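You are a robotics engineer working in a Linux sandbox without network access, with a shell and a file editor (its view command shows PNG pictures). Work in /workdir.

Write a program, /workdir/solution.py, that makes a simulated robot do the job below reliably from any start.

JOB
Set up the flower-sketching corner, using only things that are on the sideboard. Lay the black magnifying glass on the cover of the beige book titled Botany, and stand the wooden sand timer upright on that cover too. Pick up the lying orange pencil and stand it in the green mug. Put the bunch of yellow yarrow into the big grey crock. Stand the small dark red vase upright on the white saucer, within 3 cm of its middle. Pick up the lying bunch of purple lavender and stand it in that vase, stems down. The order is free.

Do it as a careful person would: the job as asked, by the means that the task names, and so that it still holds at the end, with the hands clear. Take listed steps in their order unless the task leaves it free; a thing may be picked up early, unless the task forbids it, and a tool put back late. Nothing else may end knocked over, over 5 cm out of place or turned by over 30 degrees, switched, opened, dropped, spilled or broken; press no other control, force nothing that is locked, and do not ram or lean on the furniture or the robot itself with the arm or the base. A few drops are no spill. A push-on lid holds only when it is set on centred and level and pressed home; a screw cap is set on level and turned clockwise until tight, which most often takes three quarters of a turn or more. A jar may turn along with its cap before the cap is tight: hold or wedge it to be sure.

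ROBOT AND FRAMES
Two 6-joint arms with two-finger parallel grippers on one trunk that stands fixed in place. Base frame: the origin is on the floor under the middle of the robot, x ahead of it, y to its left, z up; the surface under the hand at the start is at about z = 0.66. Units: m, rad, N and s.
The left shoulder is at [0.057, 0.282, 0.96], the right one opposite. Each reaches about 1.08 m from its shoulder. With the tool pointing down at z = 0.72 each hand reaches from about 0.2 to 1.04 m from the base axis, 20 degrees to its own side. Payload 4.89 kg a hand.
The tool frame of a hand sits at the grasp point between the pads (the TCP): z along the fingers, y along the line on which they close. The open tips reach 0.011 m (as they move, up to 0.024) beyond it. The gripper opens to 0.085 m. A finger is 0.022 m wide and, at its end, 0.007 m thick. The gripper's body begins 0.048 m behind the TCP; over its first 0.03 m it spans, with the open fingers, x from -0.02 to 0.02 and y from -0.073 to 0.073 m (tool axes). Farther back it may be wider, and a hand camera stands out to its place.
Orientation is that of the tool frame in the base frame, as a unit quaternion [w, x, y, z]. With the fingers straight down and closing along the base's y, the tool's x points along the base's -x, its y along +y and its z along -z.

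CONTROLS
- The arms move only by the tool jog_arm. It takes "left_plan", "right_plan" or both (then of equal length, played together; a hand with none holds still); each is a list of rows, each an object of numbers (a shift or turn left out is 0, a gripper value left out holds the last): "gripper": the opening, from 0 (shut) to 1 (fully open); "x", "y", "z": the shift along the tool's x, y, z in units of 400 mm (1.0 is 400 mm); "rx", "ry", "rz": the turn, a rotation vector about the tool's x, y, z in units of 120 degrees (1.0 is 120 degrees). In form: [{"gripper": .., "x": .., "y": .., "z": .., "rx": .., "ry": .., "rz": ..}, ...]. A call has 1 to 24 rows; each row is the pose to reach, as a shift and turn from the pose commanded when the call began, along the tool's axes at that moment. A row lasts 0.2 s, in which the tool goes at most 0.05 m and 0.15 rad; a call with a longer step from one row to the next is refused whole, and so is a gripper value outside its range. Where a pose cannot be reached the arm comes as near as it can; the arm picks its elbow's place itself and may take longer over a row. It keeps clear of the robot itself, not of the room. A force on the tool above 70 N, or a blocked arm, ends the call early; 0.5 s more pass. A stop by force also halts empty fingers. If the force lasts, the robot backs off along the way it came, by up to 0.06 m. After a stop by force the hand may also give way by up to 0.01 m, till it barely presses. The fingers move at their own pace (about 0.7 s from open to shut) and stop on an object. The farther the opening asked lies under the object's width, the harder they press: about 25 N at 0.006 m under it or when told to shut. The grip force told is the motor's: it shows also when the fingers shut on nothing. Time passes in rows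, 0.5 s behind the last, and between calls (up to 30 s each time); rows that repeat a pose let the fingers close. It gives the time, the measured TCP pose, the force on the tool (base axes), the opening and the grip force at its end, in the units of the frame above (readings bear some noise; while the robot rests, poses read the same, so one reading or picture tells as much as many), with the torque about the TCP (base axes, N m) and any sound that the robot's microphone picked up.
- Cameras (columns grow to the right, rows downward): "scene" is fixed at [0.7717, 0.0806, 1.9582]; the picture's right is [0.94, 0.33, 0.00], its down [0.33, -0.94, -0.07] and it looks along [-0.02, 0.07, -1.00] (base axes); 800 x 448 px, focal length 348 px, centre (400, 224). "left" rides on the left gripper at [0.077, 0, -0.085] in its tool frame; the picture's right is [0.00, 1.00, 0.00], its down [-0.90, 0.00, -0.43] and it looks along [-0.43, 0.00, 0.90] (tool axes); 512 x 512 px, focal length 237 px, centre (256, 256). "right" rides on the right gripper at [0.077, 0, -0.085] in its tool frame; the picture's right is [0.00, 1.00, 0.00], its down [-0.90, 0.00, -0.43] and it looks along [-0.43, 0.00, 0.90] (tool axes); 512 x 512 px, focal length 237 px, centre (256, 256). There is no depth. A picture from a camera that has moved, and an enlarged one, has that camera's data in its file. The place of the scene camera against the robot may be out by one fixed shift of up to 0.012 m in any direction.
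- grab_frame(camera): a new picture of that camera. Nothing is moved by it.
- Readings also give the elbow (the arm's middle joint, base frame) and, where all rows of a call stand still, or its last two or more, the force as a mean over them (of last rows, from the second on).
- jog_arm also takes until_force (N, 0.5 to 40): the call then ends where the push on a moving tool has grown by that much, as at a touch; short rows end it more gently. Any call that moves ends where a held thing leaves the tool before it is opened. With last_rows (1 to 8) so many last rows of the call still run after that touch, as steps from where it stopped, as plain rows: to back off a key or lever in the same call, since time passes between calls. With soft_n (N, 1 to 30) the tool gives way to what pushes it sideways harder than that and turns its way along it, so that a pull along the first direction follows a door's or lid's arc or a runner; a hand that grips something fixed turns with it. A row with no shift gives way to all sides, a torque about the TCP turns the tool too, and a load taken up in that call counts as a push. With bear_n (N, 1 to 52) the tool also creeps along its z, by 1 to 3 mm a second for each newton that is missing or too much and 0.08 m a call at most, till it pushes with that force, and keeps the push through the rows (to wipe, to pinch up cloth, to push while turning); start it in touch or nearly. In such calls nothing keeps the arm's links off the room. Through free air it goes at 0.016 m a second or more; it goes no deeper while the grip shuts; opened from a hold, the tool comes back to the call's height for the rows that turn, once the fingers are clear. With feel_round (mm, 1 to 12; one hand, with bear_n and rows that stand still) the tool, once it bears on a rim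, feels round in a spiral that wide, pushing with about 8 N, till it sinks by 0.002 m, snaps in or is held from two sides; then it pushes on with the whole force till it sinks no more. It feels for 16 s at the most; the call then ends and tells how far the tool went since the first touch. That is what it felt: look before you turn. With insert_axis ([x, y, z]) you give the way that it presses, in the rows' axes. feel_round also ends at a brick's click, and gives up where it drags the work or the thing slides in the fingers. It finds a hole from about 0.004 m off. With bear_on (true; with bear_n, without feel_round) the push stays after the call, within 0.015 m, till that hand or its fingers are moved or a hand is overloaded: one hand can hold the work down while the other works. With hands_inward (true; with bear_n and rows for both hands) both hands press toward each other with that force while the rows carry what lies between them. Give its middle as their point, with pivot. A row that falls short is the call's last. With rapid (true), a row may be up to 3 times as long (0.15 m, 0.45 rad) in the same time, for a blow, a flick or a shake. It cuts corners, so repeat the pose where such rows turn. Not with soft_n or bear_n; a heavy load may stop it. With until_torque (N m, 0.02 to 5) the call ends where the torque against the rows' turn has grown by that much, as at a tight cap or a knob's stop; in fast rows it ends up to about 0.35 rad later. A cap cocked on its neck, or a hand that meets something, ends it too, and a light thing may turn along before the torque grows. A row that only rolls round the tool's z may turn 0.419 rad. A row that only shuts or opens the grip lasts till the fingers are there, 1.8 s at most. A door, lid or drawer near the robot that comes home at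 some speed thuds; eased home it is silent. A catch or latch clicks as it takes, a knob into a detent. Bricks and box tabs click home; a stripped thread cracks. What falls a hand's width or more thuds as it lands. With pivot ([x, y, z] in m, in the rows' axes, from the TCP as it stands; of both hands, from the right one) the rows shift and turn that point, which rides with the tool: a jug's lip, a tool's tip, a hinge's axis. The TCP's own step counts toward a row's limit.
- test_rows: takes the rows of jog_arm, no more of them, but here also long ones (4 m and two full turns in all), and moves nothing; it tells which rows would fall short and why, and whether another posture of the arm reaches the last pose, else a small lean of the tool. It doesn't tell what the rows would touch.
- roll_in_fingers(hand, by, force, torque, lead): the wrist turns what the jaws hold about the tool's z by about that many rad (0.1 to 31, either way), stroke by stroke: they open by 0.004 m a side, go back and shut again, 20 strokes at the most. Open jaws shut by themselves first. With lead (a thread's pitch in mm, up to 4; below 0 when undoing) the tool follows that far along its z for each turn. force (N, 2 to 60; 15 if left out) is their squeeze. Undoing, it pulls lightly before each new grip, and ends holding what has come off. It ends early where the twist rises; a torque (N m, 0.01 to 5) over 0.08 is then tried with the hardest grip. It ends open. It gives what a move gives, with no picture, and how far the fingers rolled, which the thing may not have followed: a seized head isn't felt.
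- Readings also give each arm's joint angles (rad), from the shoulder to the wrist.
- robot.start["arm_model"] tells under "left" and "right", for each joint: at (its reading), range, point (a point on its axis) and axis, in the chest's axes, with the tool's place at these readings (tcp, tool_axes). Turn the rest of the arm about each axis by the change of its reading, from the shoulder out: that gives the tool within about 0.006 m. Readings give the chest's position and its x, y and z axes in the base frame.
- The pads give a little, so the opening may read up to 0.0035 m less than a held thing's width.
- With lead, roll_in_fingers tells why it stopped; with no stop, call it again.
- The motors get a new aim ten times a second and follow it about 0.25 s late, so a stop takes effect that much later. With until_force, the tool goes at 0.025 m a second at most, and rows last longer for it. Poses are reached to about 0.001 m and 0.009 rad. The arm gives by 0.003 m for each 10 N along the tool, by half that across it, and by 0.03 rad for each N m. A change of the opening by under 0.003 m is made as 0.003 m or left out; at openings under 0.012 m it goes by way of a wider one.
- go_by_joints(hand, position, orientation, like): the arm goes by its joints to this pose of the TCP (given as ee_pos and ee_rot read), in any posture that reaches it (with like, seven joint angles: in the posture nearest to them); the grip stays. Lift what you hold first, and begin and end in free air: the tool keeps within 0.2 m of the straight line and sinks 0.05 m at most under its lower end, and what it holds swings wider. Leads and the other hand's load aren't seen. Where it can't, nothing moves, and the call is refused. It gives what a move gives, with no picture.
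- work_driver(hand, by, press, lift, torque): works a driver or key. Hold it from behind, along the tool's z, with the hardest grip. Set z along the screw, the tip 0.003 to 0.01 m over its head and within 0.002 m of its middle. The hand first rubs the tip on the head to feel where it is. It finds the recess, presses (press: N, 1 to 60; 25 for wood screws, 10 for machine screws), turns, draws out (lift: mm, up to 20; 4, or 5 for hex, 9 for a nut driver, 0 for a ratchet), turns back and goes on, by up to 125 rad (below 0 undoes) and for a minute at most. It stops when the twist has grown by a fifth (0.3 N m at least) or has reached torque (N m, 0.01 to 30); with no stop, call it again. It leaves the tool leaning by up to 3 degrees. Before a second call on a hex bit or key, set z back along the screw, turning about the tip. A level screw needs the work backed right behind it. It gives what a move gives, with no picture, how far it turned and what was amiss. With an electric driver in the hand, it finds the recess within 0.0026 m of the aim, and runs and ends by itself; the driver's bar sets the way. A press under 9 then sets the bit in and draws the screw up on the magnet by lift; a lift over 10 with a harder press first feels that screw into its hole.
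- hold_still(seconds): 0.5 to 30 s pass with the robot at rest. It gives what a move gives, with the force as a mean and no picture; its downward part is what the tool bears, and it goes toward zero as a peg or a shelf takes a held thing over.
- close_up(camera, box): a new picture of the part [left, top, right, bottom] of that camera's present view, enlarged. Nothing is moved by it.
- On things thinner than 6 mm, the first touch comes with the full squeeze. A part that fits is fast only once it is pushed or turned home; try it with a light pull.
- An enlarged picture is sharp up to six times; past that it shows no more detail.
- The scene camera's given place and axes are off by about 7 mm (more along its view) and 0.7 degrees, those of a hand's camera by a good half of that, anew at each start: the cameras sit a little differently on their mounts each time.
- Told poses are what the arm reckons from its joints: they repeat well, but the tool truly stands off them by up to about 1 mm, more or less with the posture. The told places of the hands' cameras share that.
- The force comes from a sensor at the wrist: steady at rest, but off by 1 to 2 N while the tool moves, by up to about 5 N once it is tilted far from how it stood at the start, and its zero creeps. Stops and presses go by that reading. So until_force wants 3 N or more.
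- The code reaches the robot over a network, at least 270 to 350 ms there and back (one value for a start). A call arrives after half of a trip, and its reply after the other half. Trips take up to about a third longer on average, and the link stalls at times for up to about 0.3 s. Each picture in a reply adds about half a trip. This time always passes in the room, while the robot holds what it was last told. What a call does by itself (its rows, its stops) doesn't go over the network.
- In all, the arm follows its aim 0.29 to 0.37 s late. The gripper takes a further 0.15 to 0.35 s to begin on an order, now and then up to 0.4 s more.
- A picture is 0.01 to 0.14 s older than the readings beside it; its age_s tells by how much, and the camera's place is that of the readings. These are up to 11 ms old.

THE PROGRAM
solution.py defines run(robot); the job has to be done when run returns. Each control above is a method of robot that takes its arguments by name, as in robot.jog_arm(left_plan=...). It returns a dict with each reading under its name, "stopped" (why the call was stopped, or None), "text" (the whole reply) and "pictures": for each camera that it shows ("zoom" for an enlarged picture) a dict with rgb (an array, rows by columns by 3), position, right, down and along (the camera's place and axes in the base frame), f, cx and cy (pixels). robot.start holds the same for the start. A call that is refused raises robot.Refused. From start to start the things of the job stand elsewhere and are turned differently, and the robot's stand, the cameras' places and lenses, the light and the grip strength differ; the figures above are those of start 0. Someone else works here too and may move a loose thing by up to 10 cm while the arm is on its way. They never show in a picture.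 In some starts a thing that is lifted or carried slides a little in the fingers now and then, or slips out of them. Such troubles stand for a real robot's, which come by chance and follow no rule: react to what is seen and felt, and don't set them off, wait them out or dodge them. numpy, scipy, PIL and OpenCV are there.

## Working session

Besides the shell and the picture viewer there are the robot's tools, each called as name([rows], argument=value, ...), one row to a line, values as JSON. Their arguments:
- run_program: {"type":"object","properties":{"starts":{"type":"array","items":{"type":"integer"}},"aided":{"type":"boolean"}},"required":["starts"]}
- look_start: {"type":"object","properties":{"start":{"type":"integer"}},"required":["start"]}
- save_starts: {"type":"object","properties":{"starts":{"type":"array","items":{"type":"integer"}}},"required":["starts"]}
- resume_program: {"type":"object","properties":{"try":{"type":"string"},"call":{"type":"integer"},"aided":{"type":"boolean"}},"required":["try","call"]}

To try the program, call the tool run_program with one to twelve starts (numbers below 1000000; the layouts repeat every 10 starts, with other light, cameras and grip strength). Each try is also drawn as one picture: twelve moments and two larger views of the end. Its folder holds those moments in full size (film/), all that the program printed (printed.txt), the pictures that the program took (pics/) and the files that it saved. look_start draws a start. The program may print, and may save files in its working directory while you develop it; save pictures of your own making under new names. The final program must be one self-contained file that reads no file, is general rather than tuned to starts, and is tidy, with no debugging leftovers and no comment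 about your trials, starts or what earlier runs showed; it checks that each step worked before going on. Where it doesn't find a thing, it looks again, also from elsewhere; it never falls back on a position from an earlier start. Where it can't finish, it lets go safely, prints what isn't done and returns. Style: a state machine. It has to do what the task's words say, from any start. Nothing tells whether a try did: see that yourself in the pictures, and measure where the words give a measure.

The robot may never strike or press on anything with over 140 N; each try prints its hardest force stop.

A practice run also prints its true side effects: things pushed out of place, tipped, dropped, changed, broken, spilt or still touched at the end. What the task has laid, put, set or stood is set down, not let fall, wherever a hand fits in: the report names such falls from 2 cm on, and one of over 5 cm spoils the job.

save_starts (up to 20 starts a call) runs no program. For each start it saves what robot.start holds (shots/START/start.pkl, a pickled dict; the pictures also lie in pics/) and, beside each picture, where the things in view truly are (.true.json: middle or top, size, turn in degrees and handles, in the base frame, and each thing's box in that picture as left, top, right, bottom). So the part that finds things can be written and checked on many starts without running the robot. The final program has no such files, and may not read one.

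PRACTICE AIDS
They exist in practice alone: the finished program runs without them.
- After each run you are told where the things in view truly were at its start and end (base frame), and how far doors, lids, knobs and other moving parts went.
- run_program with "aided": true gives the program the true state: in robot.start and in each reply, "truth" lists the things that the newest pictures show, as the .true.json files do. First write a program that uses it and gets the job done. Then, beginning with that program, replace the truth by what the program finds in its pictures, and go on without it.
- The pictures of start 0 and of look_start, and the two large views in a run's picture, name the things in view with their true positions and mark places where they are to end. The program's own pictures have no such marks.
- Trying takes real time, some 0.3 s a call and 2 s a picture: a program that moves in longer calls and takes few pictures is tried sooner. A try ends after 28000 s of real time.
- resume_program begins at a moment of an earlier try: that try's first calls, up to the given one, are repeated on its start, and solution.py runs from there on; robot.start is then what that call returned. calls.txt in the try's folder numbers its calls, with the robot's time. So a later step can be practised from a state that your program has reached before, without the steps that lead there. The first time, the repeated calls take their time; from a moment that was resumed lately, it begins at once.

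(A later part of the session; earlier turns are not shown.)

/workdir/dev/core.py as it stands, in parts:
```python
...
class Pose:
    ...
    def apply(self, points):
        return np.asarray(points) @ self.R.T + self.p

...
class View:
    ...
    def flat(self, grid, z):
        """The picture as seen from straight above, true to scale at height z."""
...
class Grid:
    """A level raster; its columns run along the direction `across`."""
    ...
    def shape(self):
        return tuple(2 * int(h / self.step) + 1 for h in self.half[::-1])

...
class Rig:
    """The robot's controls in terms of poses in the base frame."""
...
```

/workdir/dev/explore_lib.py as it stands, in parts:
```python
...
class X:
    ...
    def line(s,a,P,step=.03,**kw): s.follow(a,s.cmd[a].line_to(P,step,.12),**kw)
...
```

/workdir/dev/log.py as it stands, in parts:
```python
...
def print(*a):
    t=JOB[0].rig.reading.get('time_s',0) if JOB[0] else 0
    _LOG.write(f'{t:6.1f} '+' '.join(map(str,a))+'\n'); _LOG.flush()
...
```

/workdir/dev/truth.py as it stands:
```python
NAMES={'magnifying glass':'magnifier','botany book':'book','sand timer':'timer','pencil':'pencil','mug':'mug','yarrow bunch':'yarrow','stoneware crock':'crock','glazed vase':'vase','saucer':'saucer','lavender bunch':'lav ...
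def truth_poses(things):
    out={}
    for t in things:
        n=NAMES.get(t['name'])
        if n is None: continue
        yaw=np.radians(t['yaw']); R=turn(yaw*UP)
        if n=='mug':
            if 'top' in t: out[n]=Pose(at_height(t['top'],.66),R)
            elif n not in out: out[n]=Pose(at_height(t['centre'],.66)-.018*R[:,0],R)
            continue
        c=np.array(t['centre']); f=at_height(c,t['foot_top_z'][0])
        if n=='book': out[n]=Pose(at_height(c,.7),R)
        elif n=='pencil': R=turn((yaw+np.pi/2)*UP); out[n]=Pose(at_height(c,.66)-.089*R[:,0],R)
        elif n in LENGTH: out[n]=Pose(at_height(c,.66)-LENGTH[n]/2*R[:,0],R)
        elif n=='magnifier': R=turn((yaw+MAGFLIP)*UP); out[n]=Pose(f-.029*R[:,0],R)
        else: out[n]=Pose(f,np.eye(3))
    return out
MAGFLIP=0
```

run_program(starts=[2,3,8], aided=true)

```text
start 2: the program ran to its end; ended at 151 s after 86 calls; force stops 0; side effects: none; picture: runs/011_start2/film.png
truly, at the start (base frame, m): magnifying glass middle [0.609, -0.114, 0.664], turned 29.0 degrees; botany book middle [0.809, -0.272, 0.696], turned -36.0 degrees; sand timer middle [0.742, 0.152, 0.7], turned -59.0 degrees; pencil middle [0.312, 0.127, 0.664], turned 45.0 degrees; mug top [0.604, 0.356, 0.667], turned 152.0 degrees; yarrow bunch middle [0.471, 0.176, 0.678], turned -49.0 degrees; stoneware crock middle [0.989, -0.078, 0.779], turned 47.0 degrees; glazed vase middle [0.7, 0.021, 0.715], turned 92.0 degrees; saucer middle [0.545, -0.01, 0.669], turned -45.0 degrees; lavender bunch middle [0.582, 0.224, 0.671], turned -45.0 degrees; red vase top [0.7, 0.021, 0.665], turned 92.0 degrees
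truly, at the end (base frame, m): magnifying glass middle [0.781, -0.31, 0.704], turned 15.0 degrees; botany book middle [0.809, -0.272, 0.696], turned -36.0 degrees; sand timer middle [0.837, -0.234, 0.74], turned -89.0 degrees; pencil middle [0.312, 0.127, 0.664], turned 45.0 degrees; mug top [0.604, 0.356, 0.667], turned 152.0 degrees; yarrow bunch middle [0.478, 0.176, 0.678], turned -55.0 degrees; stoneware crock middle [0.989, -0.078, 0.779], turned 47.0 degrees; glazed vase middle [0.7, 0.021, 0.715], turned 92.0 degrees; saucer middle [0.545, -0.01, 0.669], turned -45.0 degrees; lavender bunch middle [0.582, 0.224, 0.671], turned -45.0 degrees; red vase top [0.7, 0.021, 0.665], turned 92.0 degrees; mug middle [0.588, 0.365, 0.707], turned 152.0 degrees; mint bunch middle [0.3, 0.376, 0.67], turned 127.0 degrees
pending ['yarrow', 'vase', 'lavender', 'pencil']

start 3: the program ran to its end; ended at 164 s after 95 calls; force stops 0; side effects: cut yarrow was dragged, not carried; picture: runs/011_start3/film.png
truly, at the start (base frame, m): magnifying glass middle [0.676, -0.168, 0.664], turned -132.0 degrees; botany book middle [0.809, -0.343, 0.696], turned -36.0 degrees; sand timer middle [0.652, -0.032, 0.7], turned -114.0 degrees; pencil middle [0.312, 0.056, 0.664], turned 45.0 degrees; mug top [0.452, 0.363, 0.667], turned 151.0 degrees; yarrow bunch middle [0.471, 0.105, 0.678], turned -49.0 degrees; stoneware crock middle [0.938, -0.148, 0.779], turned -45.0 degrees; glazed vase middle [0.779, 0.105, 0.715], turned 58.0 degrees; saucer middle [0.503, -0.156, 0.669], turned -63.0 degrees; lavender bunch middle [0.624, 0.198, 0.671], turned 127.0 degrees; red vase top [0.779, 0.105, 0.665], turned 58.0 degrees
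truly, at the end (base frame, m): magnifying glass middle [0.781, -0.381, 0.704], turned -150.0 degrees; botany book middle [0.809, -0.343, 0.696], turned -36.0 degrees; sand timer middle [0.836, -0.305, 0.74], turned -144.0 degrees; pencil middle [0.312, 0.056, 0.664], turned 45.0 degrees; mug top [0.452, 0.363, 0.667], turned 151.0 degrees; yarrow bunch middle [0.4, 0.083, 0.678], turned -53.0 degrees; stoneware crock middle [0.938, -0.148, 0.779], turned -45.0 degrees; glazed vase middle [0.779, 0.105, 0.715], turned 58.0 degrees; saucer middle [0.503, -0.156, 0.669], turned -63.0 degrees; lavender bunch middle [0.624, 0.198, 0.671], turned 127.0 degrees; mint bunch middle [0.3, 0.305, 0.67], turned 127.0 degrees; mug middle [0.436, 0.372, 0.707], turned 151.0 degrees
truly, parts that move: right sideboard door turns from 0 (shut) to 100 (open) degrees: 0 at the start, 0 to 0 on the way, 0 at the end
pending ['yarrow', 'vase', 'lavender', 'pencil']

start 8: the program ran to its end; ended at 175 s after 102 calls; force stops 0; side effects: none; picture: runs/011_start8/film.png
truly, at the start (base frame, m): magnifying glass middle [0.691, -0.126, 0.664], turned 154.0 degrees; botany book middle [0.809, -0.272, 0.696], turned -36.0 degrees; sand timer middle [0.879, 0.053, 0.7], turned 141.0 degrees; pencil middle [0.312, 0.127, 0.664], turned 45.0 degrees; mug top [0.443, 0.47, 0.667], turned 152.0 degrees; yarrow bunch middle [0.471, 0.176, 0.678], turned -49.0 degrees; stoneware crock middle [0.938, -0.077, 0.779], turned -45.0 degrees; glazed vase middle [0.788, 0.003, 0.715], turned 177.0 degrees; saucer middle [0.561, -0.022, 0.669], turned 129.0 degrees; lavender bunch middle [0.702, 0.225, 0.671], turned -25.0 degrees; red vase top [0.788, 0.003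, 0.665], turned 177.0 degrees
truly, at the end (base frame, m): magnifying glass middle [0.781, -0.311, 0.704], turned 135.0 degrees; botany book middle [0.809, -0.272, 0.696], turned -36.0 degrees; sand timer middle [0.835, -0.234, 0.74], turned 132.0 degrees; pencil middle [0.312, 0.127, 0.664], turned 45.0 degrees; mug top [0.443, 0.47, 0.667], turned 152.0 degrees; yarrow bunch middle [0.479, 0.175, 0.678], turned -55.0 degrees; stoneware crock middle [0.938, -0.077, 0.779], turned -45.0 degrees; glazed vase middle [0.788, 0.003, 0.715], turned 177.0 degrees; saucer middle [0.561, -0.022, 0.669], turned 129.0 degrees; lavender bunch middle [0.702, 0.225, 0.671], turned -25.0 degrees; red vase top [0.788, 0.003, 0.665], turned 177.0 degrees; mint bunch middle [0.3, 0.376, 0.67], turned 127.0 degrees; mug middle [0.427, 0.479, 0.707], turned 152.0 degrees
pending ['yarrow', 'vase', 'lavender', 'pencil']
```

```bash
cd /workdir; cut -c1-200 runs/011_start2/log.txt
```

```text
  39.8  end survey None None cpu 1.1
  39.8 CHOOSE magnifier right flip 1.0 cost 0.9 lean 0 side -1.0 down [ 0.791  -0.3074  0.7247] cpu 0.1
  53.1  end approach magnifier ([0.609, -0.114, 0.664], 29.0, 0) cpu 0.2
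  61.3    ODD jog_arm ["stopped in row 7 (right hand): the force on the tool changed by as much as was asked; the commanded pose now lies on the row's line, as far along as the tool got"]
  63.4 touch error 0.0016 stopped in row 7 (right hand): the force on the tool changed by as much as was asked; the commanded pose now lies on the row's line, as far along as the tool got [0.1 0.1 0.6
  66.5 closed 0.0073 30.2
  70.2 hold 0.0073 29.4 [ 0.3 -0.3 -1.2]
  70.2  end grasp magnifier ([0.609, -0.114, 0.734], 29.0, 0) cpu 0.1
  73.4 hold 0.0073 29.8 [ 0.8  0.1 -0.3]
  73.4  end carry magnifier ([0.781, -0.31, 0.754], 15.0, 0) cpu 0.1
  76.4  end align magnifier ([0.781, -0.31, 0.754], 15.0, 0) cpu 0.1
  79.6    ODD jog_arm ["stopped in row 10 (right hand): the force on the tool changed by as much as was asked; the commanded pose now lies on the row's line, as far along as the tool got"]
  82.6 set down -0.0 stopped in row 10 (right hand): the force on the tool changed by as much as was asked; the commanded pose now lies on the row's line, as far along as the tool got [ 0.7 -0.3  0.6]
  86.7  end set_down magnifier ([0.781, -0.31, 0.704], 15.0, 0) cpu 0.0
  86.7  end check magnifier ([0.781, -0.31, 0.704], 15.0, 0) cpu 0.1
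  86.7 CHOOSE timer right flip 1.0 cost 1.0 lean 20 side -1.0 down [ 0.8366 -0.234   0.775 ] cpu 0.3
  94.0  end approach timer ([0.742, 0.152, 0.7], -59.0, 0) cpu 0.1
 103.9 closed 0.0335 30.1
 107.5 hold 0.0335 30.2 [ 0.1 -0.7 -1.4]
 107.5  end grasp timer ([0.742, 0.152, 0.77], -59.0, 1) cpu 0.0
 111.7 hold 0.0335 29.7 [-0.3 -0.1 -1. ]
 111.7  end carry timer ([0.837, -0.234, 0.777], -89.0, 1) cpu 0.1
 114.7  end align timer ([0.837, -0.234, 0.777], -89.0, 1) cpu 0.1
 117.3    ODD jog_arm ["stopped in row 10 (right hand): the force on the tool changed by as much as was asked; the commanded pose now lies on the row's line, as far along as the tool got"]
 120.1 set down 0.0008 stopped in row 10 (right hand): the force on the tool changed by as much as was asked; the commanded pose now lies on the row's line, as far along as the tool got [ 0.2 -0.2  0.
 124.0  end set_down timer ([0.837, -0.234, 0.74], -89.0, 0) cpu 0.0
 124.0  end check timer ([0.837, -0.234, 0.74], -89.0, 0) cpu 0.1
 124.0 CHOOSE yarrow right flip 1.0 cost 7.1 lean 40 side -1.0 down [ 0.9845 -0.0792  0.8835] cpu 1.5
 134.4  end approach yarrow ([0.471, 0.176, 0.678], -49.0, 1) cpu 0.2
 142.6    ODD jog_arm ["stopped in row 9 (right hand): the force on the tool changed by as much as was asked; the commanded pose now lies on the row's line, as far along as the tool got"]
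 145.2 touch error 0.001 stopped in row 9 (right hand): the force on the tool changed by as much as was asked; the commanded pose now lies on the row's line, as far along as the tool got [ 0.4 -1.8 -0
 149.1 asked 0.0615 0.0673 17.0 None
 149.1 closed 0.0673 17.0
 149.1    ODD jog_arm ['stopped in row 4 (right hand): the held thing left the tool; the commanded pose is now the measured one']
 150.7  end grasp yarrow ([0.478, 0.176, 0.678], -55.0, 1) cpu 0.0
 150.7 grasp: stopped in row 4 (right hand): the held thing left the tool; the commanded pose is now the measured one
 150.7  end recover yarrow ([0.478, 0.176, 0.678], -55.0, 1) cpu 0.0
 150.7 Not done: the yarrow is in the crock
 150.7 Not done: the vase stands on the saucer
 150.7 Not done: the lavender stands in the vase
 150.7 Not done: the pencil stands in the mug
```

```bash
cd /workdir && grep -A6 "CHOOSE yarrow" runs/011_start3/log.txt runs/011_start8/log.txt | cut -c1-150; grep -h "asked 0\|hold" runs/011_start[38]/log.txt | tail -12; cat > dev/dv.py <<'EOF'
import sys; sys.path.insert(0,'/workdir/dev')
from core import *
import pickle,time,json,glob
exec(open('/workdir/dev/truth.py').read())
np.set_printoptions(precision=4,suppress=True,linewidth=170)
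def records(run):
    out=[]
    with open(f'/workdir/runs/{run}/views.pkl','rb') as f:
        while True:
            try: r=pickle.load(f)
            except EOFError: return out
            r['picture']['rgb']=cv2.imdecode(r['picture']['rgb'],1); out.append(r)
def view_of(r,error=None):
    class R: start=r['reading']
    rig=Rig(R); rig.camera_error=r['error'] if error is None else error
    return rig.view_of(r['camera'],r['picture'])
def montage(ims,cols,size=None,path='/workdir/dev/o.png'):
    size=size or ims[0].shape[1::-1]; ims=[np.clip(i,0,255).astype('u1') for i in ims]; ims=[np.dstack([i]*3) if i.ndim==2 else i for i in ims]
    out=[]
    for i in ims:
        k=min(size[0]/i.shape[1],size[1]/i.shape[0]); i=cv2.resize(i,None,fx=k,fy=k,interpolation=cv2.INTER_AREA if k<1 else cv2.INTER_CUBIC)[:size[1],:size[0]]
        o=np.zeros((size[1],size[0],3),'u1'); o[:i.shape[0],:i.shape[1]]=i; out.append(o)
    out+=[out[0]*0]*(-len(out)%cols)
    cv2.imwrite(path,np.vstack([np.hstack(out[k:k+cols]) for k in range(0,len(out),cols)])[...,::-1])
EOF
python - <<'EOF'
exec(open('/workdir/dev/dv.py').read())
rs=[r for r in records('011_start2') if r['name']=='yarrow']
print([(r['state'],r['camera']) for r in rs])
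Y=truth_poses(rs[0]['truth'].values())['yarrow']
g=Grid(Y.apply([.105,0,0]),(.125,.075),.00033,Y.R[:,0])
ims=[]
for r in (rs[2],rs[3]):
    im=view_of(r).flat(g,.675)[0].copy()
    for s in np.arange(0,.22,.02): x=int((s+.02)/.00033); cv2.line(im,(x,0),(x,12),(255,255,255)); cv2.putText(im,str(int(s*1000)),(x,26),0,.4,(255,255,255))
    ims.append(im)
montage(ims+[rs[0]['picture']['rgb'],rs[3]['picture']['rgb']],2,(760,460))
EOF
```

```text
runs/011_start3/log.txt: 123.4 CHOOSE yarrow right flip 1.0 cost 6.1 lean 40 side 1.0 down [ 0.9479 -0.1537  0.8468] cpu 2.1
runs/011_start3/log.txt- 135.1  end approach yarrow ([0.471, 0.105, 0.678], -49.0, 1) cpu 0.2
runs/011_start3/log.txt- 138.4 MOVED yarrow [-0.0766 -0.0168  0.    ]
runs/011_start3/log.txt- 140.6  end grasp yarrow ([0.393, 0.087, 0.678], -50.0, 1) cpu 0.0
runs/011_start3/log.txt: 140.6 CHOOSE yarrow right flip 1.0 cost 6.0 lean 40 side 1.0 down [ 0.949  -0.1509  0.8468] cpu 2.6
runs/011_start3/log.txt- 146.0  end approach yarrow ([0.393, 0.087, 0.678], -50.0, 1) cpu 0.1
runs/011_start3/log.txt- 154.5    ODD jog_arm ["stopped in row 13 (right hand): the force on the tool changed by as much as was asked; the commanded p
runs/011_start3/log.txt- 158.0 touch error -0.0004 stopped in row 13 (right hand): the force on the tool changed by as much as was asked; the commande
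runs/011_start3/log.txt- 161.9 asked 0.0615 0.0641 9.2 None
runs/011_start3/log.txt- 161.9 closed 0.0641 9.2
runs/011_start3/log.txt- 161.9    ODD jog_arm ['stopped in row 4 (right hand): the held thing left the tool; the commanded pose is now the measured on
--
runs/011_start8/log.txt: 131.9 CHOOSE yarrow right flip 1.0 cost 6.4 lean 40 side -1.0 down [ 0.9345 -0.0779  0.8668] cpu 2.1
runs/011_start8/log.txt- 140.8  end approach yarrow ([0.471, 0.176, 0.678], -49.0, 1) cpu 0.2
runs/011_start8/log.txt- 148.9    ODD jog_arm ["stopped in row 7 (right hand): the force on the tool changed by as much as was asked; the commanded po
runs/011_start8/log.txt- 151.2 touch error 0.0043 stopped in row 7 (right hand): the force on the tool changed by as much as was asked; the commanded 
runs/011_start8/log.txt- 151.2  end grasp yarrow ([0.471, 0.176, 0.678], -49.0, 1) cpu 0.0
runs/011_start8/log.txt- 151.2 grasp: a finger landed on something
runs/011_start8/log.txt- 154.4  end recover yarrow ([0.472, 0.176, 0.678], -50.0, 1) cpu 0.0
runs/011_start8/log.txt: 154.4 CHOOSE yarrow right flip 1.0 cost 6.1 lean 40 side -1.0 down [ 0.9345 -0.0779  0.8668] cpu 2.2
runs/011_start8/log.txt- 159.9  end approach yarrow ([0.472, 0.176, 0.678], -50.0, 1) cpu 0.1
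runs/011_start8/log.txt- 168.1    ODD jog_arm ["stopped in row 8 (right hand): the force on the tool changed by as much as was asked; the commanded po
runs/011_start8/log.txt- 170.4 touch error 0.0036 stopped in row 8 (right hand): the force on the tool changed by as much as was asked; the commanded 
runs/011_start8/log.txt- 173.4 asked 0.0615 0.0644 9.0 None
runs/011_start8/log.txt- 173.4 closed 0.0644 9.0
runs/011_start8/log.txt- 173.4    ODD jog_arm ['stopped in row 4 (right hand): the held thing left the tool; the commanded pose is now the measured on
  68.2 hold 0.0072 33.2 [ 0.1  0.1 -0.8]
  71.3 hold 0.0072 34.0 [ 0.1  0.4 -0.1]
 105.7 hold 0.0337 33.7 [-0.1 -0.5 -0.9]
 111.1 hold 0.0337 33.7 [-0.2 -0.3 -0.4]
 161.9 asked 0.0615 0.0641 9.2 None
  68.7 hold 0.0073 40.9 [ 0.  -0.1 -0.4]
  71.5 hold 0.0073 40.9 [ 0.1  0.4 -0.3]
 108.7 hold 0.0336 40.4 [-0.5  0.3 -0.8]
 119.8 hold 0.0333 40.8 [ 0.   0.6 -0.5]
 173.4 asked 0.0615 0.0644 9.0 None
[('approach', 'right'), ('approach', 'scene'), ('approach', 'scene'), ('grasp', 'right')]
```

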